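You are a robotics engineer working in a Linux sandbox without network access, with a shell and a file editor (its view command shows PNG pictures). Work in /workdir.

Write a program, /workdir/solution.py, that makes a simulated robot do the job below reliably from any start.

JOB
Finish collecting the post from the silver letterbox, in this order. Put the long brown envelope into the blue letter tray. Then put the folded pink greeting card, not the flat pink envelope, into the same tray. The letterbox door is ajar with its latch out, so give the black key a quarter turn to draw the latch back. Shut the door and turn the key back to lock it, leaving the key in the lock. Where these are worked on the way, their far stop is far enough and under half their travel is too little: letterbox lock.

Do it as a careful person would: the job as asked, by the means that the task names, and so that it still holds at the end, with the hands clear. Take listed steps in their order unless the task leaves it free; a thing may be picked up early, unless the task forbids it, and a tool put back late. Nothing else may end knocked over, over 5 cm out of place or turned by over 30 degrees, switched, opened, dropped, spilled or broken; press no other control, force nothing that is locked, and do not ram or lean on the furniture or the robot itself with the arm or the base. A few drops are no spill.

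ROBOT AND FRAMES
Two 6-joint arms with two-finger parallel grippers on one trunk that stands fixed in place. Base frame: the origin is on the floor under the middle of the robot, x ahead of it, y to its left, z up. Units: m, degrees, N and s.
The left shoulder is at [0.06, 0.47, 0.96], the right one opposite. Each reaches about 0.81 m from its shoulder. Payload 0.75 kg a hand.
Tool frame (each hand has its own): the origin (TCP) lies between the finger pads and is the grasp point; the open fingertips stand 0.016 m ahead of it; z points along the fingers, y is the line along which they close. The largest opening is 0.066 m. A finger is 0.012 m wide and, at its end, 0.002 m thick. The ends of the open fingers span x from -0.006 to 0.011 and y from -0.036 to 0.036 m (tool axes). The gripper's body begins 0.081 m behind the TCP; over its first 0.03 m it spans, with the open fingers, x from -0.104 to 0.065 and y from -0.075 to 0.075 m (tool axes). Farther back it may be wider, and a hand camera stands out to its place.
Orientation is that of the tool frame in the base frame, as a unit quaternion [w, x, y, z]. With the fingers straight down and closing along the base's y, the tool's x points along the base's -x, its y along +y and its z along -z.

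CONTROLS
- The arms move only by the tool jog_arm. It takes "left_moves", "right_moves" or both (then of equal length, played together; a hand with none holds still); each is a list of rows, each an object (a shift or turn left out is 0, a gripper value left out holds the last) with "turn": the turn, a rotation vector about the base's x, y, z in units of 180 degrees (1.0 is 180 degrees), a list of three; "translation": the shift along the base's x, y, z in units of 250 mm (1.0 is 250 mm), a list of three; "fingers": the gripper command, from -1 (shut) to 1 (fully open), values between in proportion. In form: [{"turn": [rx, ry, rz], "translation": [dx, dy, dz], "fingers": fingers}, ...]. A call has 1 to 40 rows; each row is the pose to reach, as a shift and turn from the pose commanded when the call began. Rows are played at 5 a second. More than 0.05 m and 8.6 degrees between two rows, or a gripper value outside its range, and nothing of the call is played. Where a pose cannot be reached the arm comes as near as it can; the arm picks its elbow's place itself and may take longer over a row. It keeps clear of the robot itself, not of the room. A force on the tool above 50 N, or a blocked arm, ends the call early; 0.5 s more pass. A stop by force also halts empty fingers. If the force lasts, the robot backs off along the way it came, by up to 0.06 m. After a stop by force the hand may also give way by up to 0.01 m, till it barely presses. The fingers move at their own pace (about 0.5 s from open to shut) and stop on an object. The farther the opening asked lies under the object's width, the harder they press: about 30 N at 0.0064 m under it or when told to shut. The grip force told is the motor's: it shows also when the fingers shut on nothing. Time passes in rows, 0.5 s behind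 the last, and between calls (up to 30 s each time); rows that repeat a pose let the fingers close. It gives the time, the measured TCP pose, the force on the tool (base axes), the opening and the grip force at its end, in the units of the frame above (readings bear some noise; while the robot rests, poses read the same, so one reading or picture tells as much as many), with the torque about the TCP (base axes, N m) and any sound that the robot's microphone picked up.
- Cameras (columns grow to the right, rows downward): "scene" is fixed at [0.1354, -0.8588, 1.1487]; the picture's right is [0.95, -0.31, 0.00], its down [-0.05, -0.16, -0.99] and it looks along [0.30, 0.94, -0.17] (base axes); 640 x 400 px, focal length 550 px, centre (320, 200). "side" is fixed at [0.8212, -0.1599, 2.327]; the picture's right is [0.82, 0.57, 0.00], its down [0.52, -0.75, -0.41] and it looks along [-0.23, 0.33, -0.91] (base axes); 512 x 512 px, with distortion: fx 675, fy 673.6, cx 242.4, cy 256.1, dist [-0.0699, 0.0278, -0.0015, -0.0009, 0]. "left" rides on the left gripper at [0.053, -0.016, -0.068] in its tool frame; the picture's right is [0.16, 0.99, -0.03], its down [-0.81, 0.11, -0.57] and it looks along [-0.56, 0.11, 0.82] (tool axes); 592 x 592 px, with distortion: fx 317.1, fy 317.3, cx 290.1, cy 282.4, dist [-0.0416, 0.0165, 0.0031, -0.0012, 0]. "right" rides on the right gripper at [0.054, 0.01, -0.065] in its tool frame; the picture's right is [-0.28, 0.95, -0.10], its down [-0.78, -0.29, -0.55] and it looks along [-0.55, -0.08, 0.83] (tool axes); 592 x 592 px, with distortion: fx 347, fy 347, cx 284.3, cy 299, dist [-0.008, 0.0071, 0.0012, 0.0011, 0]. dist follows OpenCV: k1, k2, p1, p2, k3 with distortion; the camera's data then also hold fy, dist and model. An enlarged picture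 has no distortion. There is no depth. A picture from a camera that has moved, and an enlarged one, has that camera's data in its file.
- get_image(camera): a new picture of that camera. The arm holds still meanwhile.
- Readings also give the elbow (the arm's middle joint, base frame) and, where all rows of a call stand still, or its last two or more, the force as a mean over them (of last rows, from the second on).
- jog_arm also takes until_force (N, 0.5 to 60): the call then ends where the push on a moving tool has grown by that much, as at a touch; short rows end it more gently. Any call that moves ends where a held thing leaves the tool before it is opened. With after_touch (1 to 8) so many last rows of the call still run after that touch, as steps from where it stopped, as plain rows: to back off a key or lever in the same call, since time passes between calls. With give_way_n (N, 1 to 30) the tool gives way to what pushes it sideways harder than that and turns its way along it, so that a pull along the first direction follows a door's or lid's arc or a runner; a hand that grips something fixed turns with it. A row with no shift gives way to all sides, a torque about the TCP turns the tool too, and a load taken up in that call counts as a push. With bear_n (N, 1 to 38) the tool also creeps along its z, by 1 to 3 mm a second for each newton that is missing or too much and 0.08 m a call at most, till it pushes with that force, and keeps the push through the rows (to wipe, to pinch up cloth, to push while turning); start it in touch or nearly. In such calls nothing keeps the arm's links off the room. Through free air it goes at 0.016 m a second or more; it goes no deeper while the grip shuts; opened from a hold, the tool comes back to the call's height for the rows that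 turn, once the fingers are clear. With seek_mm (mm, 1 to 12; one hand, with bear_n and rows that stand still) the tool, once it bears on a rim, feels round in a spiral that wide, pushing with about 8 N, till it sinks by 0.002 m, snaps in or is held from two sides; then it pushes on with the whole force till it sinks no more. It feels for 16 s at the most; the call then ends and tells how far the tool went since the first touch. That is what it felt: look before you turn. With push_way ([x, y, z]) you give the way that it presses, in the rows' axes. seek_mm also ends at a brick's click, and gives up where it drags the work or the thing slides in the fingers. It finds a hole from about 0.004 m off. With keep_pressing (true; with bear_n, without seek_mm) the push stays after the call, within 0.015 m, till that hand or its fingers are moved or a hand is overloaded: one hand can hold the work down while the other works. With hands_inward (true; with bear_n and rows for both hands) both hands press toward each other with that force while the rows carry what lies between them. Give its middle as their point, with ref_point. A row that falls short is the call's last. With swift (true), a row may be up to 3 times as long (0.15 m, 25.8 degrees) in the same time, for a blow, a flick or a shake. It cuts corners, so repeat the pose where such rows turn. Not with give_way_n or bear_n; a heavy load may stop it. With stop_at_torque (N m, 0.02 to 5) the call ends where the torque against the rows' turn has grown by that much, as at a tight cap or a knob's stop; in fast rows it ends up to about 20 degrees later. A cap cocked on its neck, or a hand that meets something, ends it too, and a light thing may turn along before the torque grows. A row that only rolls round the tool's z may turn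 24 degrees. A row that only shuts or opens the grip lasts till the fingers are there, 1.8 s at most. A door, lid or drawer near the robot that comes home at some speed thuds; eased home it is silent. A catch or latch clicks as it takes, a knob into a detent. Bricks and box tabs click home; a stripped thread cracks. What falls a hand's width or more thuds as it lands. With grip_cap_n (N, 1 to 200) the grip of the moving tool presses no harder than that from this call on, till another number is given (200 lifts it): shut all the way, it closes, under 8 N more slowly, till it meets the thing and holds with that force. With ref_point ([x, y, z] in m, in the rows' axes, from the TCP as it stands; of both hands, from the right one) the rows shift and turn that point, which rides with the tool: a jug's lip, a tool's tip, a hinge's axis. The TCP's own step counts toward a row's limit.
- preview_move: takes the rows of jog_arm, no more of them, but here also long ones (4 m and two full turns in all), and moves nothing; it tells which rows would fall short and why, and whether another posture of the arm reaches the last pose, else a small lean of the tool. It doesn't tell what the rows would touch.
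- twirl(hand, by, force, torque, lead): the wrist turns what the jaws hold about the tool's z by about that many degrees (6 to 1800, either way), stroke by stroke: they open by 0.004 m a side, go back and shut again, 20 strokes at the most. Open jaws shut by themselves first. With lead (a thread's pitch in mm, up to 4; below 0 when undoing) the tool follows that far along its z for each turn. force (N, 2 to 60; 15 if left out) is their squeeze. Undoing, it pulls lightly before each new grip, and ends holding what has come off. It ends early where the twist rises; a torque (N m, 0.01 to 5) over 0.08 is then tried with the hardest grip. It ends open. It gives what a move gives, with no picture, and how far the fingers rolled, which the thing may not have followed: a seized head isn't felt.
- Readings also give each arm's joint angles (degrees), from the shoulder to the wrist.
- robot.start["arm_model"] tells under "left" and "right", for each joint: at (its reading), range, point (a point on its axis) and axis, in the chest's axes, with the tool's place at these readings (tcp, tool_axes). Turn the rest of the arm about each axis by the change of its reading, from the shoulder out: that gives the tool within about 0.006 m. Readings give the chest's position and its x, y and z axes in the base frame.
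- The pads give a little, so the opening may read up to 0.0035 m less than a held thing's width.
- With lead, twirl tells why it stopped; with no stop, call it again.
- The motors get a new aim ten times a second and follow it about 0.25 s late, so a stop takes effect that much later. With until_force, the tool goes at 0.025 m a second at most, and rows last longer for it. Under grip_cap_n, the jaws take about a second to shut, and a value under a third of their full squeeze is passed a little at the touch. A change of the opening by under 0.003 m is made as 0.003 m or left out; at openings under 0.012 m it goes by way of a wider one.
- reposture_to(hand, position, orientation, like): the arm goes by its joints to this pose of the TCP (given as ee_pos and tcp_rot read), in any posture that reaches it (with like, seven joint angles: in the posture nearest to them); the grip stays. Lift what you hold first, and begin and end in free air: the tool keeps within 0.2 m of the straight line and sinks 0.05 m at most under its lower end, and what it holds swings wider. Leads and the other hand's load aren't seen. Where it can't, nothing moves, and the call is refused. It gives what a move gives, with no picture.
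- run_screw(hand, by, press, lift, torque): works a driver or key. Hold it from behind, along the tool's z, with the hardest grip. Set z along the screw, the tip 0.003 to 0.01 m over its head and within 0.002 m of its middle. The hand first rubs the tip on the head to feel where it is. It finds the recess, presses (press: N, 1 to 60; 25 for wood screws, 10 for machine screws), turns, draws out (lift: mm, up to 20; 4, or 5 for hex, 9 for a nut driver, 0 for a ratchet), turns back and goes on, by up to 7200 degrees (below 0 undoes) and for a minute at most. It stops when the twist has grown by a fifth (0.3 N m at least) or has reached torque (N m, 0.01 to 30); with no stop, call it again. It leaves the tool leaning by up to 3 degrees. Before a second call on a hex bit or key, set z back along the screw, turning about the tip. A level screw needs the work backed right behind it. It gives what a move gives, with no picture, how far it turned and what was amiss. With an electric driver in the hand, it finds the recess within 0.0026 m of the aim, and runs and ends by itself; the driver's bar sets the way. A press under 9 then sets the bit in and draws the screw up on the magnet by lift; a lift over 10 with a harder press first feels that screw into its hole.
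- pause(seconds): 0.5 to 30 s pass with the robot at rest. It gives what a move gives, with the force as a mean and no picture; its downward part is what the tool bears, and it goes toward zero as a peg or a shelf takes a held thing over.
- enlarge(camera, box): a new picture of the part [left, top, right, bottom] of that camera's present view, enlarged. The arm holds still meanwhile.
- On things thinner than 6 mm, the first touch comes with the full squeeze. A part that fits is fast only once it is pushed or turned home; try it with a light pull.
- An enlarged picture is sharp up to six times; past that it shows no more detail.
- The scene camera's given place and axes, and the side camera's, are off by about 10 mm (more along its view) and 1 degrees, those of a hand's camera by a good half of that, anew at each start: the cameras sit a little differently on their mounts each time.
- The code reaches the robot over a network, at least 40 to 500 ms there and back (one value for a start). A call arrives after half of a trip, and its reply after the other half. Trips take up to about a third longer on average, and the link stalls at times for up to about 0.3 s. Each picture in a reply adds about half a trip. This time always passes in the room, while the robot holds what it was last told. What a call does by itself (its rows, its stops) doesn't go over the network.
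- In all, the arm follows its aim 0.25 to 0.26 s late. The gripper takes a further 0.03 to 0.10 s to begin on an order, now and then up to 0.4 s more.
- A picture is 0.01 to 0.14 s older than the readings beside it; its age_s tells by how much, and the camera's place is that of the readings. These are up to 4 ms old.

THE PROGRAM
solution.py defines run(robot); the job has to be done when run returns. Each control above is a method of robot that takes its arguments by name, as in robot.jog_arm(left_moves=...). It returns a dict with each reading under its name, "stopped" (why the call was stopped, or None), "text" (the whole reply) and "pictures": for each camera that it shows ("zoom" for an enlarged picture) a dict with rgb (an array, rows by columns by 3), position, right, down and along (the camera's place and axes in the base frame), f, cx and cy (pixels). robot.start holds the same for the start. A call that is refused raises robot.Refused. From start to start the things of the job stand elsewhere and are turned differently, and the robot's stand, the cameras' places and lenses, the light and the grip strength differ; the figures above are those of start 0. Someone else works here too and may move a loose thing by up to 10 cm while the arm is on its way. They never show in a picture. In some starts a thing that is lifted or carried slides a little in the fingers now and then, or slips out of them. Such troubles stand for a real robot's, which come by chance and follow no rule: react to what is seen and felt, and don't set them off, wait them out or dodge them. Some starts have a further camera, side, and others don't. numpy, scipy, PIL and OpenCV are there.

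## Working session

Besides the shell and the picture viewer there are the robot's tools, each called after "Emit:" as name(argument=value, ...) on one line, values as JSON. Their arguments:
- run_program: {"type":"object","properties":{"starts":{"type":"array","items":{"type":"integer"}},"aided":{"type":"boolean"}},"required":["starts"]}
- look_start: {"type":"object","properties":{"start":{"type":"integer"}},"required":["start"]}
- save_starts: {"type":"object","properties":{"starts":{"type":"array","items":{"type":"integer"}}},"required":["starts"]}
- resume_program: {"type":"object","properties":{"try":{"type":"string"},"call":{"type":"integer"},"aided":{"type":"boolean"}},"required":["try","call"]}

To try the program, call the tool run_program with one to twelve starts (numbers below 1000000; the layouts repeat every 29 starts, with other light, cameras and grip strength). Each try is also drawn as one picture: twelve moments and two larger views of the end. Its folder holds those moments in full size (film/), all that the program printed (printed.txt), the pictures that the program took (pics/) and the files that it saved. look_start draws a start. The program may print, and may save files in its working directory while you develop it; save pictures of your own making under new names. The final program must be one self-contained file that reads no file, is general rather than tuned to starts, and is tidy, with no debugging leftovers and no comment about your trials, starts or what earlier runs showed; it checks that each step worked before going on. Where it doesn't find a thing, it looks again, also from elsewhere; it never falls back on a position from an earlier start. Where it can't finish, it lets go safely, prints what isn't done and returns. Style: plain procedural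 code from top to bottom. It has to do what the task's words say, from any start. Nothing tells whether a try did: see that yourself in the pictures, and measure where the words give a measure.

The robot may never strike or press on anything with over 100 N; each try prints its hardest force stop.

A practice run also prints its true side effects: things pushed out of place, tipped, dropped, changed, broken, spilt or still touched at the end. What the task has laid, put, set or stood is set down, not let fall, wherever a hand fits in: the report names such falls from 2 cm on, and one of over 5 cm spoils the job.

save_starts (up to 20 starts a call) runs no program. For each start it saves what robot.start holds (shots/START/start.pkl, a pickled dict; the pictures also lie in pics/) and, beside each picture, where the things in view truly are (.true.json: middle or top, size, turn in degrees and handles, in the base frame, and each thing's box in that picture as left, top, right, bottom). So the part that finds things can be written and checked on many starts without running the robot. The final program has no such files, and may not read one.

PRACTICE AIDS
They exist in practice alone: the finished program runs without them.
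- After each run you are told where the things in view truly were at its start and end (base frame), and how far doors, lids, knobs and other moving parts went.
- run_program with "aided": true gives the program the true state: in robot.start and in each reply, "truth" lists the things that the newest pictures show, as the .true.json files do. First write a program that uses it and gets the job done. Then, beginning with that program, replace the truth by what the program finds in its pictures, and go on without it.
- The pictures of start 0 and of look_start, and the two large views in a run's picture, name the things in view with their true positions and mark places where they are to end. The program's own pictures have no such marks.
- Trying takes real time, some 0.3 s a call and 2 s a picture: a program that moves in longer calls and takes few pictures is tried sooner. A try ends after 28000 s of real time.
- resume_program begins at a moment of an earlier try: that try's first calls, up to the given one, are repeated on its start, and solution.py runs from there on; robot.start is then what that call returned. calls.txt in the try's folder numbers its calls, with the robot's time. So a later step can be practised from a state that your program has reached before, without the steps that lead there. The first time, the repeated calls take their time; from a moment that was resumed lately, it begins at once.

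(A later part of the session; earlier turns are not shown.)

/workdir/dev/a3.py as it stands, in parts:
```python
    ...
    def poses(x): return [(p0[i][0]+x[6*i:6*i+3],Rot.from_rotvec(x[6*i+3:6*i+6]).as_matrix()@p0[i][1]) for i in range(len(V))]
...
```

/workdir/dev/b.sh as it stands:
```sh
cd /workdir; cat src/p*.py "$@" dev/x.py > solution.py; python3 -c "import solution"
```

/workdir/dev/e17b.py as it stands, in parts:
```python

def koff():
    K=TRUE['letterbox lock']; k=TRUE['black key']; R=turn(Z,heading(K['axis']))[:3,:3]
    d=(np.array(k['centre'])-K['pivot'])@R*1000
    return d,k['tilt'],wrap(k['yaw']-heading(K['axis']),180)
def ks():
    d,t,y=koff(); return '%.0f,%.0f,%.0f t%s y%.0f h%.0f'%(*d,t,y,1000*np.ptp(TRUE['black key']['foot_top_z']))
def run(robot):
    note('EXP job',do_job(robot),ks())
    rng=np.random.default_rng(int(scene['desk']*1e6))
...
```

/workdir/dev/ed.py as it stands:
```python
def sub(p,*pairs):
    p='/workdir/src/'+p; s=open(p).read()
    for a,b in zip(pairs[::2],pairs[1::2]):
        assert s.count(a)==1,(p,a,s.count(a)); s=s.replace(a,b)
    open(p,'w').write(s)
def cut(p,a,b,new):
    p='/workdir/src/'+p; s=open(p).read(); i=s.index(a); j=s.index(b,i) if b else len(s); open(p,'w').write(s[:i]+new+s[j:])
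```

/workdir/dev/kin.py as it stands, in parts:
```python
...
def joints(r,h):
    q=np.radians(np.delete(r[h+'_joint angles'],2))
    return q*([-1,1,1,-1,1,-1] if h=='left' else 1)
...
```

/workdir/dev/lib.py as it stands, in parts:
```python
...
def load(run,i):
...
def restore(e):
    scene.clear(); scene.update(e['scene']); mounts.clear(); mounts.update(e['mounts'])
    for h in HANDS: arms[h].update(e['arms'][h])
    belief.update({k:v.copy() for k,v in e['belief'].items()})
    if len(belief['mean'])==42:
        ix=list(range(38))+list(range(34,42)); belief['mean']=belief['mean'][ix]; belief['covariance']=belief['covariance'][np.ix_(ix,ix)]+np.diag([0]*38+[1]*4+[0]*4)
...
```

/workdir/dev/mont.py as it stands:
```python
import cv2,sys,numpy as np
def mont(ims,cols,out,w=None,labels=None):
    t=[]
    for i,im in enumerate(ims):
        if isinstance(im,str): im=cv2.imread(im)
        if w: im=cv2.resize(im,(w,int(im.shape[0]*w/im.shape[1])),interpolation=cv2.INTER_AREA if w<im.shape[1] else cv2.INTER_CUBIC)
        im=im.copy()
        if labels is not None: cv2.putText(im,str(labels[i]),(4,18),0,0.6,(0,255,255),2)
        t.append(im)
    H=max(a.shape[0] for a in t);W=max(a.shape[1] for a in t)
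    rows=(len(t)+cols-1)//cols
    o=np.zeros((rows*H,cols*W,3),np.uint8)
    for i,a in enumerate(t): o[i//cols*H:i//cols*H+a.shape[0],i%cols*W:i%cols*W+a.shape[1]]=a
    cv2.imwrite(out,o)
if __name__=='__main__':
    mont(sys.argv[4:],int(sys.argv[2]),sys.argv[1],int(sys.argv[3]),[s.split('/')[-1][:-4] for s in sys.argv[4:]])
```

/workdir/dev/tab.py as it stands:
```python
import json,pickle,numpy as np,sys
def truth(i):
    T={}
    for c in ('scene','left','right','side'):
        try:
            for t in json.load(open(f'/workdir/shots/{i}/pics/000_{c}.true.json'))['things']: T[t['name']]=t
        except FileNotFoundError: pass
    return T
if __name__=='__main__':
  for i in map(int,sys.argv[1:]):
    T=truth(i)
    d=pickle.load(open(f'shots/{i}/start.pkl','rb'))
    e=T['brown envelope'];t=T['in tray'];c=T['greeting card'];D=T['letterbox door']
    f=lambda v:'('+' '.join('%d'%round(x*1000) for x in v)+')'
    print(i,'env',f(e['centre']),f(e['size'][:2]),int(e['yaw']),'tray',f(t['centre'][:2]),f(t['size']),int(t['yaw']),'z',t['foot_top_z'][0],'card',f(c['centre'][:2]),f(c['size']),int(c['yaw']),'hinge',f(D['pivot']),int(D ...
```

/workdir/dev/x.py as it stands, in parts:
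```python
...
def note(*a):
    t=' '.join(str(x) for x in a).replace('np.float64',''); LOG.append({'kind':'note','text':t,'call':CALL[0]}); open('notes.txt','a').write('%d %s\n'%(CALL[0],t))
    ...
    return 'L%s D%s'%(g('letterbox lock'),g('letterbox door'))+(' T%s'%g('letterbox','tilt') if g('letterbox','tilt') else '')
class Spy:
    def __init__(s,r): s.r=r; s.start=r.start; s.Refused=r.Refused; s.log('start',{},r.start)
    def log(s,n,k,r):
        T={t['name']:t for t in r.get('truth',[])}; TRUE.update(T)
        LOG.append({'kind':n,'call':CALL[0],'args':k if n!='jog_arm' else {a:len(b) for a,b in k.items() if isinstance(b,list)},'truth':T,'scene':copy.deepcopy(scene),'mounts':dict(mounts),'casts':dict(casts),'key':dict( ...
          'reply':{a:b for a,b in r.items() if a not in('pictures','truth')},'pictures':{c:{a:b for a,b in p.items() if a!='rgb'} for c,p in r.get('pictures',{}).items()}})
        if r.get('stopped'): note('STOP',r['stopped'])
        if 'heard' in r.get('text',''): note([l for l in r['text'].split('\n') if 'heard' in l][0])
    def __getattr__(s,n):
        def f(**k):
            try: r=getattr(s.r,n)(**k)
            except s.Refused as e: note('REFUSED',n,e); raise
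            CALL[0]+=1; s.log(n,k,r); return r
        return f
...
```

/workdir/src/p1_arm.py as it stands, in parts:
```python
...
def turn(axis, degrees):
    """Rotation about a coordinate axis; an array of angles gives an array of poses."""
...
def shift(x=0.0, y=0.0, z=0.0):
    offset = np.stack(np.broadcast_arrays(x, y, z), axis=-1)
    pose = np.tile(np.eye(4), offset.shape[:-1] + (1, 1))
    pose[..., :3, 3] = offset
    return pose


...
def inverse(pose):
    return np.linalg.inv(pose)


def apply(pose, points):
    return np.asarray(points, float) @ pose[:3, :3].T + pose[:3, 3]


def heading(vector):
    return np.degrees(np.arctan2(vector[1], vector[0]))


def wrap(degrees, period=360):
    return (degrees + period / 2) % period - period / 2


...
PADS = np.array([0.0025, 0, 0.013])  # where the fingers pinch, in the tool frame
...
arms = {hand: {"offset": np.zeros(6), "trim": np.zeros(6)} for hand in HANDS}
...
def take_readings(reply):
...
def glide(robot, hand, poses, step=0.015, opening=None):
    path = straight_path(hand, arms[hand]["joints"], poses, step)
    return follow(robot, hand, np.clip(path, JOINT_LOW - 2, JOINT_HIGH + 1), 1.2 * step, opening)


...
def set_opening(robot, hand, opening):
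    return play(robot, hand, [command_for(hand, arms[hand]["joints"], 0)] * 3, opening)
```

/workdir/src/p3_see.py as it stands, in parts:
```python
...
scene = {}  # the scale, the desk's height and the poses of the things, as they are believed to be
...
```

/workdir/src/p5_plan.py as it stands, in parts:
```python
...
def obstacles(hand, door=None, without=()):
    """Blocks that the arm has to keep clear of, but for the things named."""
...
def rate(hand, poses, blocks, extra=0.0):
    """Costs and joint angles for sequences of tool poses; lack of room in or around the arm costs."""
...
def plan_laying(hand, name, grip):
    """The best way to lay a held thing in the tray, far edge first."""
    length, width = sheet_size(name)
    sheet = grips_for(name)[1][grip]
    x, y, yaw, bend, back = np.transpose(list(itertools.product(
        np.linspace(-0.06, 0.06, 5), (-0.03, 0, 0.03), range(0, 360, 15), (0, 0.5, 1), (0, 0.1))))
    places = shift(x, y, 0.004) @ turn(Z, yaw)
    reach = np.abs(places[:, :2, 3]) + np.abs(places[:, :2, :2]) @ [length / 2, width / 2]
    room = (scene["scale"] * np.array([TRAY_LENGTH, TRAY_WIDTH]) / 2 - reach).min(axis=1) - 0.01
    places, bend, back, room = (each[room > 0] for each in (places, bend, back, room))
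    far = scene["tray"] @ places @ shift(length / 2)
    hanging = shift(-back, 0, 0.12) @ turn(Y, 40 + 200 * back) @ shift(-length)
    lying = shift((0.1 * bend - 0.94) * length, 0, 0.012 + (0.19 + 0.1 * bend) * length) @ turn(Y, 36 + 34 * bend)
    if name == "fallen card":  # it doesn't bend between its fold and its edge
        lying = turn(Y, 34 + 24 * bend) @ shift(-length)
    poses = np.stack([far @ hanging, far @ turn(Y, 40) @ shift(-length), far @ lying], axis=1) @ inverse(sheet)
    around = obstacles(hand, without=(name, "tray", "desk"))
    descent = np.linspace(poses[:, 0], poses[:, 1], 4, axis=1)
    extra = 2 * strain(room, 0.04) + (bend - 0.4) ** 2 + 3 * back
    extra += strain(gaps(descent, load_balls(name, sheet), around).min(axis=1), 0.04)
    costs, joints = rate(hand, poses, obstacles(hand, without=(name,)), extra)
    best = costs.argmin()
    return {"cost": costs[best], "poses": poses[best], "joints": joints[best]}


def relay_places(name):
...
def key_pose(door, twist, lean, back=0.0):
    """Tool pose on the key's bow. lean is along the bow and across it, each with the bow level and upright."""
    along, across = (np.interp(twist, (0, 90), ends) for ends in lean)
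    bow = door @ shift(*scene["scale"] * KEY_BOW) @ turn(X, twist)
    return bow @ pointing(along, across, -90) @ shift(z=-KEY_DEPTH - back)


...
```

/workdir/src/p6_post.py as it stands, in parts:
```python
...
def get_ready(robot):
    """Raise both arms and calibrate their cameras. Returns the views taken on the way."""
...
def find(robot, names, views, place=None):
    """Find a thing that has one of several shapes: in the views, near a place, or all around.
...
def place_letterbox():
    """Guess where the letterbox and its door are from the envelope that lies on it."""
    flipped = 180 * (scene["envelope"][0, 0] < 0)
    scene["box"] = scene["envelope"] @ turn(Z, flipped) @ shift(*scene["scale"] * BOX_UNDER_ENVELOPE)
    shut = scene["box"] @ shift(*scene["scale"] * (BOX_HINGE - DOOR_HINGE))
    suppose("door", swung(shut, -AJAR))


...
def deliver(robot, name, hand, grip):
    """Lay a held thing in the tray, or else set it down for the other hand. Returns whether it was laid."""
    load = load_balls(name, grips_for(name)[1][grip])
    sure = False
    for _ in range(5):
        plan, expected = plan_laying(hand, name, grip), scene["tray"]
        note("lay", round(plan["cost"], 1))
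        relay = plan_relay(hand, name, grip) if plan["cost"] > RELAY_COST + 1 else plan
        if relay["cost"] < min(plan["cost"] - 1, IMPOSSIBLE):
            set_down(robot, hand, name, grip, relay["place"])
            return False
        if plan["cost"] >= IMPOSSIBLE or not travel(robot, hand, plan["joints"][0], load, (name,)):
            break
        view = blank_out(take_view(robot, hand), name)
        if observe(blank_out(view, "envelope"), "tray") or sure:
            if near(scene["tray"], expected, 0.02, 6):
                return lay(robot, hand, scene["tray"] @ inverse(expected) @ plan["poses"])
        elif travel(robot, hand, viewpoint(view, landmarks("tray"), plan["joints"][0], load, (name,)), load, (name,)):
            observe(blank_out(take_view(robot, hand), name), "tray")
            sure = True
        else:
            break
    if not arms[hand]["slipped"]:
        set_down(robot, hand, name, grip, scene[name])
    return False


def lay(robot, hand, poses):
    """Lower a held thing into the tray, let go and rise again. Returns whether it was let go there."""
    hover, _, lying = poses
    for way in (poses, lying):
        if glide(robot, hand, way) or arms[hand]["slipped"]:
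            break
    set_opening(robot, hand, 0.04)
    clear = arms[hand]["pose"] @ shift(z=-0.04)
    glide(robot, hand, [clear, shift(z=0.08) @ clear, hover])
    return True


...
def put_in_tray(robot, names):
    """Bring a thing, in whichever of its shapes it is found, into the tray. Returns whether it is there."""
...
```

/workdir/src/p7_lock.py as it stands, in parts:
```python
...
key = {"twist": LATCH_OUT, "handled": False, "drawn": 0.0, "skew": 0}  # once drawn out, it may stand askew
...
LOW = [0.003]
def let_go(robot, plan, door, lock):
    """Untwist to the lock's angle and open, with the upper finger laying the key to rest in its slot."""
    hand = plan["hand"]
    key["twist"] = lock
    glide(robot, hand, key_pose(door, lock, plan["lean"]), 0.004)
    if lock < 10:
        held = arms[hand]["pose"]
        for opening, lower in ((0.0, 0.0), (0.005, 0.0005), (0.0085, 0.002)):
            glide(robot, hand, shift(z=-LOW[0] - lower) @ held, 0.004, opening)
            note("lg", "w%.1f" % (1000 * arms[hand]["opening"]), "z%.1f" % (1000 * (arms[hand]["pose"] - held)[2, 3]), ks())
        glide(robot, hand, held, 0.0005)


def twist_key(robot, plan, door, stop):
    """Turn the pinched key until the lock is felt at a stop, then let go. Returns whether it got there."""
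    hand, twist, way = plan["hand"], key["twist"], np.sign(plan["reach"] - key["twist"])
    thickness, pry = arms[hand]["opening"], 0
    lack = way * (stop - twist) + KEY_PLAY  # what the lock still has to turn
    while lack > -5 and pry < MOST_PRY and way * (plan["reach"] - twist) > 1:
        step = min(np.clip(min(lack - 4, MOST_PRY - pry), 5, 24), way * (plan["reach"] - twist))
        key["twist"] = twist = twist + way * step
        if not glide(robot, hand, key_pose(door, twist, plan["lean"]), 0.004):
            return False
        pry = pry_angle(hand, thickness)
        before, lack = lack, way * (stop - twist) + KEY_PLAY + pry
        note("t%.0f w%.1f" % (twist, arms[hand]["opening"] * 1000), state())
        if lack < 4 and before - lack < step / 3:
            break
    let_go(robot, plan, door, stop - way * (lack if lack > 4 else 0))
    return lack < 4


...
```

Emit:
run_program(starts=[119,122,126,205], aided=true)

```text
start 119: the program ran to its end; ended at 464 s after 206 calls; force stops 0; side effects: brown envelope was let fall 3 cm into its place; picture: runs/038_start119/film.png
truly, at the start (base frame, m): brown envelope middle [0.361, 0.642, 1.054], turned -41.0 degrees; in tray middle [0.08, 0.86, 0.785], turned 129.0 degrees; greeting card middle [0.459, 0.184, 0.828], turned -38.0 degrees; letterbox lock middle [0.353, 0.496, 0.899], turned to 0.0 degrees (shut 0.0, open 90.0); letterbox door middle [0.318, 0.556, 0.894], turned to 25.0 degrees (shut 0.0, open 112.0); black key middle [0.335, 0.496, 0.899], turned 24.0 degrees; letterbox middle [0.378, 0.614, 0.902], turned -41.0 degrees
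truly, at the end (base frame, m): brown envelope middle [0.136, 0.87, 0.756], turned 35.0 degrees; in tray middle [0.08, 0.86, 0.785], turned 129.0 degrees; greeting card middle [0.125, 0.906, 0.785], turned -42.0 degrees; letterbox lock middle [0.419, 0.53, 0.899], turned to 0.0 degrees (shut 0.0, open 90.0); letterbox door middle [0.354, 0.553, 0.894], turned to 0.2 degrees (shut 0.0, open 112.0); black key middle [0.403, 0.516, 0.899], turned 62.0 degrees; letterbox middle [0.374, 0.595, 0.902], turned -26.0 degrees; rubber stamp middle [0.686, 0.608, 0.792], turned 9.0 degrees; ink pad middle [0.665, 0.294, 0.759], turned -49.0 degrees
truly, parts that move: letterbox lock turns from 0 (shut) to 90 (open) degrees: 0 at the start, 0 to 90 on the way, 0 at the end; letterbox door turns from 0 (shut) to 112 (open) degrees: 25 at the start, -0 to 25 on the way, 0.2 at the end; letter scale tare button slides from 0 (shut) to 2 (open) mm: -0 at the start, -0 to -0 on the way, -0 at the end; top drawer slides from 0 (shut) to 393 (open) mm: 0 at the start, 0 to 0 on the way, 0 at the end

start 122: the program ran to its end; ended at 516 s after 289 calls; force stops 0; side effects: none; picture: runs/038_start122/film.png
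truly, at the start (base frame, m): brown envelope middle [0.506, -0.494, 0.988], turned -141.0 degrees; in tray middle [0.652, -0.117, 0.734], turned 48.0 degrees; greeting card middle [0.263, -0.233, 0.775], turned -168.0 degrees; letterbox lock middle [0.372, -0.462, 0.842], turned to 0.0 degrees (shut 0.0, open 90.0); letterbox door middle [0.433, -0.439, 0.837], turned to 25.0 degrees (shut 0.0, open 112.0); black key middle [0.376, -0.445, 0.842], turned -76.0 degrees; letterbox middle [0.477, -0.505, 0.845], turned -141.0 degrees
truly, at the end (base frame, m): brown envelope middle [0.662, -0.146, 0.707], turned -35.0 degrees; in tray middle [0.649, -0.109, 0.734], turned 47.0 degrees; greeting card middle [0.665, -0.108, 0.735], turned 88.0 degrees; letterbox lock middle [0.412, -0.523, 0.842], turned to 0.1 degrees (shut 0.0, open 90.0); letterbox door middle [0.456, -0.474, 0.837], turned to 0.0 degrees (shut 0.0, open 112.0); black key middle [0.406, -0.505, 0.841], turned -49.0 degrees; letterbox middle [0.485, -0.506, 0.845], turned -138.0 degrees; rubber stamp middle [0.505, -0.705, 0.74], turned -142.0 degrees; desk calendar middle [0.701, -0.558, 0.765], turned 23.0 degrees; ink pad middle [0.161, -0.735, 0.71], turned -170.0 degrees
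truly, parts that move: letterbox lock turns from 0 (shut) to 90 (open) degrees: 0 at the start, 0 to 90 on the way, 0.1 at the end; letterbox door turns from 0 (shut) to 112 (open) degrees: 25 at the start, -0 to 25.1 on the way, 0 at the end

start 126: the program ran to its end; ended at 494 s after 281 calls; force stops 0; side effects: none; picture: runs/038_start126/film.png
truly, at the start (base frame, m): brown envelope middle [0.483, 0.452, 0.94], turned -50.0 degrees; in tray middle [0.161, 0.649, 0.7], turned 159.0 degrees; greeting card middle [0.267, 0.201, 0.738], turned -93.0 degrees; letterbox lock middle [0.454, 0.326, 0.802], turned to 0.0 degrees (shut 0.0, open 90.0); letterbox door middle [0.431, 0.384, 0.797], turned to 25.0 degrees (shut 0.0, open 112.0); black key middle [0.438, 0.329, 0.801], turned 15.0 degrees; letterbox middle [0.493, 0.426, 0.805], turned -50.0 degrees
truly, at the end (base frame, m): brown envelope middle [0.143, 0.605, 0.674], turned -110.0 degrees; in tray middle [0.161, 0.649, 0.7], turned 159.0 degrees; greeting card middle [0.152, 0.61, 0.7], turned 168.0 degrees; letterbox lock middle [0.525, 0.364, 0.802], turned to 0.0 degrees (shut 0.0, open 90.0); letterbox door middle [0.478, 0.405, 0.797], turned to 0.0 degrees (shut 0.0, open 112.0); black key middle [0.509, 0.36, 0.801], turned 45.0 degrees; letterbox middle [0.508, 0.433, 0.805], turned -47.0 degrees; ink pad middle [0.671, 0.126, 0.677], turned -104.0 degrees; rubber stamp middle [0.765, 0.436, 0.706], turned 2.0 degrees
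truly, parts that move: letterbox lock turns from 0 (shut) to 90 (open) degrees: 0 at the start, 0 to 90 on the way, 0 at the end; letterbox door turns from 0 (shut) to 112 (open) degrees: 25 at the start, -0 to 25 on the way, 0 at the end

start 205: the program ran to its end; ended at 448 s after 233 calls; force stops 0; side effects: none; picture: runs/038_start205/film.png
truly, at the start (base frame, m): brown envelope middle [0.435, 0.487, 0.975], turned -48.0 degrees; in tray middle [0.148, 0.662, 0.725], turned 143.0 degrees; greeting card middle [0.309, 0.054, 0.765], turned -91.0 degrees; letterbox lock middle [0.408, 0.354, 0.831], turned to 0.0 degrees (shut 0.0, open 90.0); letterbox door middle [0.383, 0.413, 0.826], turned to 25.0 degrees (shut 0.0, open 112.0); black key middle [0.391, 0.357, 0.831], turned 17.0 degrees; letterbox middle [0.446, 0.459, 0.834], turned -48.0 degrees
truly, at the end (base frame, m): brown envelope middle [0.147, 0.606, 0.698], turned -129.0 degrees; in tray middle [0.151, 0.661, 0.725], turned 143.0 degrees; greeting card middle [0.223, 0.681, 0.725], turned -127.0 degrees; letterbox lock middle [0.475, 0.389, 0.831], turned to 0.0 degrees (shut 0.0, open 90.0); letterbox door middle [0.426, 0.432, 0.826], turned to 0.0 degrees (shut 0.0, open 112.0); black key middle [0.456, 0.382, 0.831], turned 40.0 degrees; letterbox middle [0.458, 0.461, 0.834], turned -47.0 degrees; rubber stamp middle [0.627, 0.307, 0.731], turned -67.0 degrees; ink pad middle [0.682, 0.112, 0.701], turned -59.0 degrees
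truly, parts that move: letterbox lock turns from 0 (shut) to 90 (open) degrees: 0 at the start, 0 to 90 on the way, 0 at the end; letterbox door turns from 0 (shut) to 112 (open) degrees: 25 at the start, -0 to 25 on the way, 0 at the end
```

```bash
cd /workdir && for s in 119 122 126 205; do echo "#$s"; grep -E "EXP| lg " runs/038_start$s/notes.txt | cut -d' ' -f2- | tr '\n' ' ' | sed 's/ lg w/\nw/; s/lg //g; s/| [^|]*| [^|]*|/=>/g' | sed 's/\(=> [^w]*\)/\1\n/g'; echo; done
```

```text
#119
w4.6 z-0.2 -2,0,0 t2 y1 h7
w7.1 z-1.5 -2,-1,-1 t3 y1 h9 w9.7 z-2.9 -2,-1,-1 t3 y1 h9 EXP job None -2,0,0 t2 y1 h7 w4.8 z-0.3 -3,-0,1 t3 y1 h7 w6.9 z-1.9 -2,0,0 t2 y-0 h7 w9.7 z-3.6 -3,-0,0 t3 y2 h7 EXP 6 0 0 6 => -3,1,0 t2 y1 h7  
w4.6 z-0.4 -3,-0,0 t1 y1 h7 w6.6 z-1.4 -3,-0,-1 t3 y1 h7 w10.1 z-2.9 -3,-0,0 t3 y1 h7 EXP 0 -1 0 6 => -3,-0,0 t2 y2 h7  
w4.8 z-0.4 -2,0,1 t3 y0 h7 w5.3 z-1.3 -4,-1,0 t0 y0 h6 w9.2 z-3.4 -6,0,-1 t3 y-2 h8 EXP 6 1 0 0 => -5,1,0 t2 y-1 h7  
w4.6 z-0.4 -4,0,0 t2 y-0 h7 w6.7 z-1.4 -5,-0,-1 t3 y-0 h8 w9.9 z-2.9 -5,-0,-1 t3 y0 h8 EXP 0 -1 2 -6 => -6,1,0 t2 y-2 h7 KICK 

#122
w4.3 z-0.5 -3,-0,0 t3 y-2 h7
w5.2 z-1.4 -3,-0,0 t0 y-0 h5 w9.3 z-3.0 -3,1,-1 t2 y-1 h7 EXP job None -3,-0,0 t2 y-1 h7 w4.6 z-0.3 -3,-0,0 t3 y-2 h8 w7.0 z-2.2 -3,1,-1 t3 y-2 h8 w11.0 z-4.0 -3,1,-1 t3 y-2 h8 EXP 6 -1 0 -6 => -2,1,0 t2 y-3 h7  
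w4.3 z-0.5 -3,-0,-1 t2 y-2 h7 w7.0 z-2.2 -3,-0,-1 t3 y-2 h8 w10.7 z-3.5 -3,-0,-1 t3 y-2 h8 EXP 0 1 0 -6 => -3,-0,0 t2 y-2 h7  
w4.3 z-0.5 -2,-1,-1 t2 y-1 h7 w6.4 z-1.4 -3,-0,-1 t3 y-2 h8 w10.1 z-3.0 -3,-0,-1 t3 y-1 h7 EXP 0 1 2 0 => -3,-0,0 t2 y-1 h7  
w4.3 z-0.3 -2,1,-1 t4 y-2 h8 w6.4 z-1.6 -3,-0,-1 t4 y1 h8 w10.4 z-3.0 -4,0,-1 t3 y1 h8 EXP 0 0 0 0 => -4,0,0 t2 y-1 h7  
w4.6 z-0.5 -3,1,0 t2 y-1 h7 w6.7 z-2.3 -3,-0,-1 t3 y2 h8 w9.3 z-3.3 -3,-1,-1 t3 y3 h8 EXP 6 0 2 6 => -3,-1,0 t2 y3 h7  
w4.3 z-0.3 -4,0,-1 t2 y2 h7 w6.4 z-1.4 -4,-0,-1 t3 y2 h8 w9.6 z-2.8 -4,-0,-1 t3 y1 h7 EXP 0 1 0 -6 => -4,-0,0 t2 y1 h7  
w4.3 z-0.3 -4,0,0 t3 y-2 h8 w6.4 z-1.9 -4,0,-1 t3 y-2 h8 w9.6 z-3.1 -4,0,-1 t3 y-2 h7 EXP 6 1 0 6 => -4,0,0 t2 y-3 h7  
w4.3 z-0.3 -4,0,-1 t3 y-2 h8 w5.8 z-0.9 -4,0,-1 t3 y-2 h8 w9.3 z-2.6 -4,0,-1 t3 y-2 h8 EXP 0 0 0 0 => -4,0,0 t2 y-2 h7  
w4.3 z-0.2 -4,0,0 t3 y-1 h8 w6.4 z-1.7 -3,-0,-1 t3 y-0 h8 w9.9 z-3.1 -3,-1,-1 t3 y2 h7 EXP 6 0 0 6 => -4,-0,0 t2 y2 h7  
w4.3 z-0.3 -4,1,-1 t2 y-0 h7 w6.1 z-1.0 -4,1,-1 t3 y-0 h8 w9.9 z-2.8 -4,1,-1 t3 y-0 h8 EXP 0 -1 2 0 => -4,1,0 t2 y1 h7  
w4.3 z-0.2 -4,1,-1 t4 y0 h8 w6.7 z-1.3 -4,1,-1 t4 y-0 h9 w11.3 z-3.7 -4,1,-1 t5 y-0 h9 EXP 0 -1 0 6 => -4,1,0 t2 y1 h7  
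w4.3 z-0.7 -4,-0,0 t3 y-2 h8 w6.7 z-2.5 -4,-0,-1 t3 y-2 h8 w10.1 z-3.9 -4,1,-1 t3 y-1 h8 EXP 6 1 0 -6 => -4,-0,-1 t2 y-1 h7  

#126
w3.8 z-0.8 -3,-0,0 t1 y-1 h5
w7.4 z-2.7 -3,-0,-1 t3 y-1 h7 w10.6 z-4.0 -2,-1,-1 t3 y-1 h7 EXP job None -3,-0,-1 t2 y0 h7 w4.2 z-0.1 -3,-0,0 t3 y-1 h7 w6.1 z-1.6 -2,-1,-1 t2 y1 h7 w9.0 z-2.8 -2,-1,-1 t3 y0 h7 EXP 6 0 0 6 => -2,1,-1 t2 y0 h7  
w3.8 z-0.2 -3,-0,-1 t2 y0 h7 w7.4 z-1.9 -2,-1,-1 t3 y0 h7 w9.6 z-2.7 -2,-1,-1 t3 y0 h7 EXP 0 0 2 0 => -2,-1,-1 t2 y0 h7  
w3.8 z-0.2 -2,-1,-1 t1 y1 h6 w7.0 z-1.5 -2,-1,-1 t2 y2 h7 w10.6 z-3.2 -2,-1,-1 t3 y2 h7 EXP 0 -1 2 6 => -2,-1,-1 t2 y1 h7  
w4.2 z-0.2 -2,1,0 t2 y-0 h7 w5.8 z-1.9 -2,-1,-1 t2 y-0 h7 w8.3 z-2.6 -2,-1,-1 t3 y-0 h7 EXP 6 0 0 6 => -2,-1,-1 t2 y1 h7  
w3.8 z-0.6 -2,-1,-1 t1 y2 h5 w6.7 z-1.6 -2,-1,-1 t2 y2 h7 w9.9 z-3.2 -2,-1,-1 t2 y2 h7 EXP 0 1 0 -6 => -2,-1,-1 t2 y2 h7  
w4.2 z-0.2 -1,-0,0 t3 y-1 h7 w5.8 z-1.5 -2,1,-1 t1 y0 h5 w9.9 z-3.5 -1,-0,-1 t2 y0 h7 EXP 6 0 0 6 => -2,1,-1 t2 y0 h7  
w3.8 z-0.5 -2,1,-1 t0 y1 h5 w6.4 z-1.2 -2,-1,-1 t2 y1 h7 w9.3 z-2.5 -2,-1,-1 t2 y1 h7 EXP 0 1 2 -6 => -2,-1,-1 t2 y1 h7  
w3.8 z-0.4 -1,-0,-1 t2 y0 h7 w7.0 z-1.8 -1,-0,-1 t3 y0 h7 w9.9 z-3.0 -1,-0,-1 t3 y0 h7 EXP 0 0 2 -6 => -1,-0,-1 t2 y0 h7  
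w4.2 z-0.2 -1,-0,0 t3 y-0 h7 w5.8 z-1.6 -1,-0,-1 t1 y-0 h6 w10.2 z-3.6 -1,-0,-1 t2 y1 h7 EXP 6 0 2 6 => -1,-0,-1 t2 y2 h7  
w4.2 z-0.1 -2,-1,0 t2 y-0 h7 w5.8 z-1.1 -3,-0,-1 t1 y-0 h5 w10.2 z-3.1 -2,-1,-1 t2 y-0 h7 EXP 6 0 0 -6 => -2,1,-1 t2 y-0 h7  
w4.2 z-0.2 -2,1,0 t3 y-1 h7 w5.8 z-1.3 -2,1,-1 t1 y-0 h6 w9.9 z-3.4 -2,-1,-1 t2 y1 h7 EXP 6 -1 2 6 => -2,-1,-1 t2 y1 h7  
w3.8 z-0.7 -2,1,-1 t1 y1 h6 w7.0 z-2.1 -2,1,-1 t3 y1 h7 w9.9 z-3.3 -2,1,-1 t3 y1 h7 EXP 0 0 2 0 => -2,1,-1 t2 y2 h7  

#205
w4.4 z-0.2 -3,-0,1 t3 y-0 h7
w6.1 z-1.5 -3,-0,0 t0 y1 h6 w9.2 z-2.9 -3,-0,0 t2 y2 h7 EXP job None -3,-0,0 t2 y1 h7 w4.3 z-0.6 -3,-2,0 t0 y0 h5 w6.1 z-1.6 -3,-2,-1 t3 y0 h7 w9.2 z-3.1 -2,-1,0 t2 y0 h7 EXP 0 1 2 -6 => -2,-1,0 t2 y0 h7  
w4.3 z-0.2 -2,-1,0 t1 y1 h6 w5.8 z-1.0 -2,-1,-1 t3 y2 h7 w9.7 z-2.7 -2,-1,0 t3 y2 h7 EXP 0 -1 0 -6 => -2,-1,0 t2 y2 h7  
w4.3 z-0.6 -3,-0,0 t1 y2 h6 w6.1 z-1.8 -3,-0,-1 t3 y2 h7 w9.2 z-2.7 -3,-0,0 t2 y2 h7 EXP 0 1 0 -6 => -3,-0,0 t2 y3 h7  
w4.4 z-0.1 -2,-1,1 t3 y-1 h7 w6.1 z-1.6 -4,-0,-1 t3 y0 h7 w8.8 z-2.8 -4,1,0 t3 y1 h7 EXP 6 0 0 -6 => -4,1,0 t2 y-2 h7  
w4.3 z-0.3 -4,-0,0 t2 y-2 h7 w6.1 z-1.6 -4,-0,-1 t4 y-2 h8 w8.8 z-2.3 -4,-1,0 t3 y-2 h7 EXP 0 0 0 -6 => -4,-1,0 t2 y-1 h7  
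w4.4 z-0.4 -4,-0,1 t3 y-1 h7 w6.3 z-2.0 -4,-0,-1 t3 y-2 h7 w9.4 z-3.4 -4,-0,-1 t3 y-1 h7 EXP 6 1 0 0 => -5,1,0 t2 y-2 h7  
w4.3 z-1.0 -4,-0,0 t1 y-1 h6 w6.5 z-2.5 -4,-0,-1 t4 y-1 h8 w9.5 z-3.5 -4,-0,-1 t3 y-1 h7 EXP 0 1 0 -6 => -4,-0,0 t2 y0 h7  
w4.3 z0.0 -6,-0,0 t2 y-0 h7 w5.8 z-0.6 -4,-1,0 t0 y-1 h6 w10.4 z-3.6 -5,0,-1 t3 y-4 h7 EXP 6 0 0 -6 => -6,-0,0 t2 y-3 h7 KICK 
```

```bash
cd /workdir
python3 - <<'E'
import sys; sys.path.insert(0,'dev')
from ed import *
cut('p7_lock.py','LOW = [','def twist_key','''def let_go(robot, plan, door, lock):
    """Untwist to the lock's angle and open the fingers.

    Near the locked position the key is free to rattle out, so the upper finger beds it in its slot.
    """
    hand = plan["hand"]
    key["twist"] = lock
    glide(robot, hand, key_pose(door, lock, plan["lean"]), 0.004)
    if lock < 20:
        held = arms[hand]["pose"]
        for opening, lower in ((0.0, 0.005), (0.005, 0.0055), (0.0085, 0.0065)):
            glide(robot, hand, shift(z=-lower) @ held, 0.004, opening)
            note("lg", "w%.1f" % (1000 * arms[hand]["opening"]), ks())
        glide(robot, hand, held, 0.0007)


''')
s=open('dev/x.py').read()
s=s.replace("class Spy:","""def koff():
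    K=TRUE['letterbox lock']; k=TRUE['black key']; R=turn(Z,heading(K['axis']))[:3,:3]
    d=(np.array(k['centre'])-K['pivot'])@R*1000
    return d,k['tilt'],wrap(k['yaw']-heading(K['axis']),180)
def ks():
    if 'black key' not in TRUE: return ''
    d,t,y=koff(); return '%.0f,%.0f t%s'%(d[0],d[2],t)
class Spy:""")
open('dev/x.py','w').write(s)
s=open('dev/e17b.py').read(); open('dev/e17b.py','w').write(s[s.index('def run'):])
E
sh dev/b.sh dev/e17b.py
```

```text
(no output)
```

Emit:
run_program(starts=[119,122,205], aided=true)

```text
start 119: the program ran to its end; ended at 657 s after 319 calls; force stops 0; side effects: none; picture: runs/039_start119/film.png
truly, at the start (base frame, m): brown envelope middle [0.361, 0.642, 1.054], turned -41.0 degrees; in tray middle [0.08, 0.86, 0.785], turned 129.0 degrees; greeting card middle [0.459, 0.184, 0.828], turned -38.0 degrees; letterbox lock middle [0.353, 0.496, 0.899], turned to 0.0 degrees (shut 0.0, open 90.0); letterbox door middle [0.318, 0.556, 0.894], turned to 25.0 degrees (shut 0.0, open 112.0); black key middle [0.335, 0.496, 0.899], turned 24.0 degrees; letterbox middle [0.378, 0.614, 0.902], turned -41.0 degrees
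truly, at the end (base frame, m): brown envelope middle [0.115, 0.88, 0.756], turned 25.0 degrees; in tray middle [0.08, 0.86, 0.785], turned 129.0 degrees; greeting card middle [0.127, 0.906, 0.785], turned -45.0 degrees; letterbox lock middle [0.421, 0.537, 0.899], turned to 0.0 degrees (shut 0.0, open 90.0); letterbox door middle [0.359, 0.569, 0.894], turned to 0.0 degrees (shut 0.0, open 112.0); black key middle [0.405, 0.528, 0.899], turned 56.0 degrees; letterbox middle [0.384, 0.608, 0.902], turned -33.0 degrees; rubber stamp middle [0.686, 0.608, 0.792], turned 9.0 degrees; ink pad middle [0.665, 0.294, 0.759], turned -49.0 degrees
truly, parts that move: letterbox lock turns from 0 (shut) to 90 (open) degrees: 0 at the start, 0 to 90 on the way, 0 at the end; letterbox door turns from 0 (shut) to 112 (open) degrees: 25 at the start, -0 to 25 on the way, 0 at the end; letter scale tare button slides from 0 (shut) to 2 (open) mm: -0 at the start, -0 to -0 on the way, -0 at the end; top drawer slides from 0 (shut) to 393 (open) mm: 0 at the start, 0 to 0 on the way, 0 at the end

start 122: the program ran to its end; ended at 517 s after 291 calls; force stops 0; side effects: none; picture: runs/039_start122/film.png
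truly, at the start (base frame, m): brown envelope middle [0.506, -0.494, 0.988], turned -141.0 degrees; in tray middle [0.652, -0.117, 0.734], turned 48.0 degrees; greeting card middle [0.263, -0.233, 0.775], turned -168.0 degrees; letterbox lock middle [0.372, -0.462, 0.842], turned to 0.0 degrees (shut 0.0, open 90.0); letterbox door middle [0.433, -0.439, 0.837], turned to 25.0 degrees (shut 0.0, open 112.0); black key middle [0.376, -0.445, 0.842], turned -76.0 degrees; letterbox middle [0.477, -0.505, 0.845], turned -141.0 degrees
truly, at the end (base frame, m): brown envelope middle [0.669, -0.149, 0.707], turned -35.0 degrees; in tray middle [0.649, -0.109, 0.734], turned 47.0 degrees; greeting card middle [0.668, -0.107, 0.735], turned 86.0 degrees; letterbox lock middle [0.418, -0.527, 0.842], turned to 0.4 degrees (shut 0.0, open 90.0); letterbox door middle [0.46, -0.477, 0.837], turned to 0.0 degrees (shut 0.0, open 112.0); black key middle [0.413, -0.511, 0.842], turned -47.0 degrees; letterbox middle [0.49, -0.508, 0.845], turned -136.0 degrees; rubber stamp middle [0.505, -0.705, 0.74], turned -142.0 degrees; desk calendar middle [0.701, -0.558, 0.765], turned 23.0 degrees; ink pad middle [0.161, -0.735, 0.71], turned -170.0 degrees
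truly, parts that move: letterbox lock turns from 0 (shut) to 90 (open) degrees: 0 at the start, 0 to 90 on the way, 0.4 at the end; letterbox door turns from 0 (shut) to 112 (open) degrees: 25 at the start, -0 to 25 on the way, 0 at the end

start 205: the program ran to its end; ended at 544 s after 292 calls; force stops 0; side effects: none; picture: runs/039_start205/film.png
truly, at the start (base frame, m): brown envelope middle [0.435, 0.487, 0.975], turned -48.0 degrees; in tray middle [0.148, 0.662, 0.725], turned 143.0 degrees; greeting card middle [0.309, 0.054, 0.765], turned -91.0 degrees; letterbox lock middle [0.408, 0.354, 0.831], turned to 0.0 degrees (shut 0.0, open 90.0); letterbox door middle [0.383, 0.413, 0.826], turned to 25.0 degrees (shut 0.0, open 112.0); black key middle [0.391, 0.357, 0.831], turned 17.0 degrees; letterbox middle [0.446, 0.459, 0.834], turned -48.0 degrees
truly, at the end (base frame, m): brown envelope middle [0.158, 0.627, 0.698], turned -129.0 degrees; in tray middle [0.148, 0.662, 0.725], turned 143.0 degrees; greeting card middle [0.218, 0.684, 0.725], turned -131.0 degrees; letterbox lock middle [0.492, 0.387, 0.831], turned to 0.0 degrees (shut 0.0, open 90.0); letterbox door middle [0.439, 0.425, 0.826], turned to -0.0 degrees (shut 0.0, open 112.0); black key middle [0.476, 0.38, 0.831], turned 51.0 degrees; letterbox middle [0.467, 0.457, 0.834], turned -41.0 degrees; rubber stamp middle [0.627, 0.307, 0.731], turned -67.0 degrees; ink pad middle [0.682, 0.112, 0.701], turned -59.0 degrees
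truly, parts that move: letterbox lock turns from 0 (shut) to 90 (open) degrees: 0 at the start, 0 to 90 on the way, 0 at the end; letterbox door turns from 0 (shut) to 112 (open) degrees: 25 at the start, -0 to 25 on the way, -0 at the end
```

```bash
cd /workdir && for s in 119 122 205; do echo "#$s"; grep -E "EXP| lg " runs/039_start$s/notes.txt | awk '{ if ($2=="lg") printf "%s ", $NF; else printf "a%s=>%s | ", $3, $(NF-1) }'; echo; done
```

```text
#119
t3 t4 t4 ajob=>-2,0 | t2 t3 t3 a6=>-2,0 | t2 t3 t3 a6=>-2,0 | t2 t0 t3 a6=>-2,0 | t1 t3 t3 a0=>-2,0 | t2 t3 t3 a0=>-3,0 | t2 t3 t3 a6=>-2,0 | t2 t3 t3 a6=>-2,0 | t2 t3 t3 a0=>-2,0 | t2 t3 t3 a6=>-2,0 | t2 t0 t3 a6=>-2,0 | t2 t0 t3 a6=>-2,0 | t3 t3 t3 a6=>-3,0 | 
#122
t2 t3 t3 ajob=>-2,0 | t3 t3 t4 a0=>-3,0 | t3 t3 t3 a0=>-3,0 | t2 t4 t4 a0=>-2,0 | t3 t3 t3 a6=>-3,0 | t4 t3 t4 a0=>-1,0 | t3 t4 t4 a0=>-2,0 | t3 t3 t3 a6=>-2,0 | t3 t3 t4 a0=>-2,0 | t3 t3 t3 a0=>-2,0 | t3 t3 t3 a6=>-2,0 | t3 t2 t3 a6=>-3,0 | t3 t3 t3 a0=>-2,0 | 
#205
t1 t3 t3 ajob=>-2,0 | t1 t3 t3 a0=>-3,0 | t1 t3 t3 a0=>-2,0 | t1 t3 t3 a0=>-3,0 | t1 t3 t2 a0=>-2,0 | t1 t3 t3 a0=>-3,0 | t1 t3 t3 a0=>-2,0 | t1 t3 t2 a0=>-2,0 | t2 t3 t3 a0=>-2,0 | t3 t3 t3 a6=>-3,0 | t2 t3 t3 a0=>-2,0 | t1 t3 t3 a0=>-3,0 | t1 t3 t3 a0=>-4,0 | 
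```

```bash
cd /workdir
cat dev/a26.py; python3 dev/a26.py 037; python3 dev/a26.py 038;  python3 dev/a26.py 039; ls runs/039_start122; cat runs/039_start122/*.txt | head -5
```

```text
# heights at release
from lib import *
import os,re
for d in sorted(glob.glob('/workdir/runs/0*_start*')):
    run,i=re.findall(r'(\d+)_start(\d+)',d)[0]
    if run not in sys.argv[1:] or not os.path.exists(d+'/log.pkl'): continue
    L=[e for e in load(run,int(i)) if e['kind']!='note']
    for a,b,c in zip(L,L[1:],L[2:]):
        if b['kind']=='get_image' and c['kind']=='jog_arm' and a['kind']=='jog_arm':
            h=b['args']['camera']
            if h in HANDS and a['reply'][h+'_grip_width']<0.002 and c['reply'][h+'_grip_width']>0.02:
                restore(b); T=b['all']; desk=T['in tray']['centre'][2]-T['in tray']['size'][2]/2
                n='brown envelope' if 'envelope' in scene else 'greeting card'
                t=T[n]; pad=apply(arms[h]['pose'],PADS)
                print(run,i,n[:5],'pad h %.0f'%((pad[2]-desk)*1000),'desk err %.0f'%((scene['desk']-desk)*1000),'pitch %.0f'%np.degrees(-np.arcsin(arms[h]['pose'][2,2])),'centre h %.0f'%((t['centre'][2]-desk)*1000),'tilt',t.get('tilt'),'size',np.array(t['size'])*1000)
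calls.txt
film
film.png
log.pkl
notes.txt
pics
printed.txt
solution.py
1 0.8 s reposture_to
2 3.5 s jog_arm
3 3.7 s get_image
4 6.0 s jog_arm
5 6.1 s get_image
```

```bash
cd /workdir && cat > dev/a35.py <<'E'
# envelope/card around release
from lib import *
import os,re
np.set_printoptions(precision=0)
for d in sorted(glob.glob('/workdir/runs/0*_start*')):
    run,i=re.findall(r'(\d+)_start(\d+)',d)[0]
    if run not in sys.argv[1:] or not os.path.exists(d+'/log.pkl'): continue
    L=[e for e in load(run,int(i)) if e['kind']!='note']
    done=0
    for k in range(1,len(L)-4):
        a,c=L[k-1],L[k]
        if a['kind']==c['kind']=='jog_arm':
            h=list(c['args'])[0].split('_')[0]
            if a['reply'][h+'_grip_width']<0.002 and c['reply'][h+'_grip_width']>0.005 and 'envelope' in a['scene']:
                o=''
                for e in L[k-1:k+3]:
                    if e['kind']!='jog_arm': break
                    restore(e); take_readings(e['reply']); T=e['all']; desk=T['in tray']['centre'][2]-T['in tray']['size'][2]/2
                    t=T['brown envelope']; pad=apply(arms[h]['pose'],PADS)
                    o+=' | w%.0f pad %.0f p%.0f c%.0f %s'%(1000*arms[h]['opening'],(pad[2]-desk)*1000,np.degrees(-np.arcsin(arms[h]['pose'][2,2])),(t['centre'][2]-desk)*1000,(np.array(t.get('foot_top_z',[desk]))-desk)*1000)
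                print(run,i,'desk err %.0f'%((scene['desk']-desk)*1000),o)
E
python3 dev/a35.py 029 037 038 039
```

```text
029 119 desk err 6  | w0 pad 78 p65 c7 [-4. 19.] | w40 pad 79 p65 c4 [3. 4.] | w40 pad 271 p39 c4 [3. 4.] | w66 pad 433 p70 c4 [3. 4.]
029 122 desk err 3  | w0 pad 78 p13 c11 [-10.  32.] | w39 pad 85 p12 c4 [3. 4.] | w40 pad 261 p10 c4 [3. 4.] | w66 pad 466 p33 c4 [3. 4.]
029 127 desk err -1  | w0 pad 68 p65 c8 [-4. 20.] | w40 pad 68 p65 c4 [4. 4.] | w40 pad 255 p39 c4 [4. 4.] | w66 pad 497 p74 c4 [4. 4.]
029 144 desk err 5  | w0 pad 310 p4 c315 [305. 325.] | w30 pad 310 p4 c306 [305. 307.] | w30 pad 364 p32 c306 [305. 307.] | w66 pad 453 p33 c306 [305. 307.]
029 144 desk err 1  | w0 pad 77 p41 c8 [-3. 19.] | w40 pad 76 p41 c4 [4. 5.] | w40 pad 271 p27 c4 [4. 5.] | w66 pad 435 p34 c4 [4. 5.]
029 205 desk err 1  | w0 pad 59 p51 c7 [-2. 16.] | w40 pad 59 p51 c4 [3. 4.] | w40 pad 305 p57 c4 [3. 4.] | w66 pad 474 p85 c4 [3. 4.]
029 206 desk err 4  | w0 pad 76 p65 c8 [-5. 20.] | w40 pad 76 p65 c4 [3. 4.] | w40 pad 271 p39 c4 [3. 4.] | w66 pad 433 p40 c4 [3. 4.]
037 119 desk err -2  | w0 pad 69 p65 c4 [3. 6.] | w40 pad 69 p65 c4 [3. 4.] | w40 pad 265 p39 c4 [3. 4.] | w66 pad 449 p75 c4 [3. 4.]
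037 122 desk err 3  | w0 pad 79 p13 c10 [-10.  30.] | w39 pad 86 p12 c4 [3. 4.] | w40 pad 260 p10 c4 [3. 4.] | w66 pad 473 p34 c4 [3. 4.]
037 126 desk err 1  | w0 pad 57 p51 c8 [-3. 18.] | w40 pad 56 p51 c4 [4. 4.] | w40 pad 299 p57 c4 [4. 4.] | w66 pad 471 p82 c4 [4. 4.]
037 205 desk err 1  | w0 pad 61 p50 c8 [ 0. 17.] | w40 pad 60 p51 c4 [3. 4.] | w40 pad 308 p57 c4 [3. 4.] | w66 pad 473 p85 c4 [3. 4.]
038 119 desk err -3  | w0 pad 71 p65 c4 [3. 4.] | w40 pad 70 p65 c4 [3. 4.] | w40 pad 264 p39 c4 [3. 4.] | w66 pad 448 p75 c4 [3. 4.]
038 122 desk err 2  | w0 pad 78 p13 c11 [-10.  31.] | w39 pad 85 p12 c4 [3. 4.] | w40 pad 260 p10 c4 [3. 4.] | w66 pad 441 p42 c4 [3. 4.]
038 126 desk err 1  | w0 pad 57 p51 c7 [-3. 18.] | w40 pad 56 p51 c4 [4. 4.] | w40 pad 299 p57 c4 [4. 4.] | w66 pad 476 p81 c4 [4. 4.]
038 205 desk err 1  | w0 pad 60 p50 c7 [ 2. 12.] | w40 pad 59 p51 c4 [3. 4.] | w40 pad 306 p57 c4 [3. 4.] | w66 pad 473 p85 c4 [3. 4.]
039 119 desk err 2  | w0 pad 74 p65 c5 [2. 7.] | w40 pad 74 p65 c4 [3. 4.] | w40 pad 268 p39 c4 [3. 4.] | w66 pad 449 p75 c4 [3. 4.]
039 122 desk err 2  | w0 pad 77 p13 c10 [-9. 29.] | w39 pad 85 p12 c4 [3. 4.] | w40 pad 259 p10 c4 [3. 4.] | w66 pad 474 p34 c4 [3. 4.]
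039 205 desk err 1  | w0 pad 61 p50 c6 [3. 8.] | w40 pad 60 p51 c4 [3. 4.] | w40 pad 309 p57 c4 [3. 4.] | w66 pad 473 p85 c4 [3. 4.]
```

```bash
cd /workdir && cp -r src src_039 && python3 - <<'E'
import sys; sys.path.insert(0,'dev')
from ed import *
sub('p5_plan.py','''    costs, joints = rate(hand, poses, obstacles(hand, without=(name,)), extra)
    best = costs.argmin()
    return {"cost": costs[best], "poses": poses[best], "joints": joints[best]}
''','''    costs, joints = rate(hand, poses, obstacles(hand, without=(name,)), extra)
    best = costs.argmin()
    rest = apply(far[best], [-length, 0, 0.025]) - (far @ lying)[best, :3, 3]
    return {"cost": costs[best], "poses": poses[best], "joints": joints[best], "rest": rest * (name == "envelope")}
''')
sub('p6_post.py','''return lay(robot, hand, scene["tray"] @ inverse(expected) @ plan["poses"])''','''return lay(robot, hand, scene["tray"] @ inverse(expected) @ plan["poses"], plan["rest"])''',
'''def lay(robot, hand, poses):''','''def lay(robot, hand, poses, rest):''',
'''            break
    set_opening(robot, hand, 0.04)
''','''            break
    lower = shift(*np.outer(rest, np.linspace(0, 1, 8))) @ lying
    part = rate(hand, lower[:, None], obstacles(hand), np.linspace(4, 0, 8))[0].argmin()
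    note("sink", part)
    if part and rest.any():
        glide(robot, hand, lower[part], 0.006, opening=0.007)
    set_opening(robot, hand, 0.04)
''')
E
cat > dev/e18.py <<'E'
def run(robot):
    views = get_ready(robot); find(robot, ["envelope"], views); place_letterbox()
    find(robot, ["card"], views); find(robot, ["tray"], views); place_letterbox()
    put_in_tray(robot, ["envelope"])
E
sh dev/b.sh dev/e18.py
```

```text
(no output)
```

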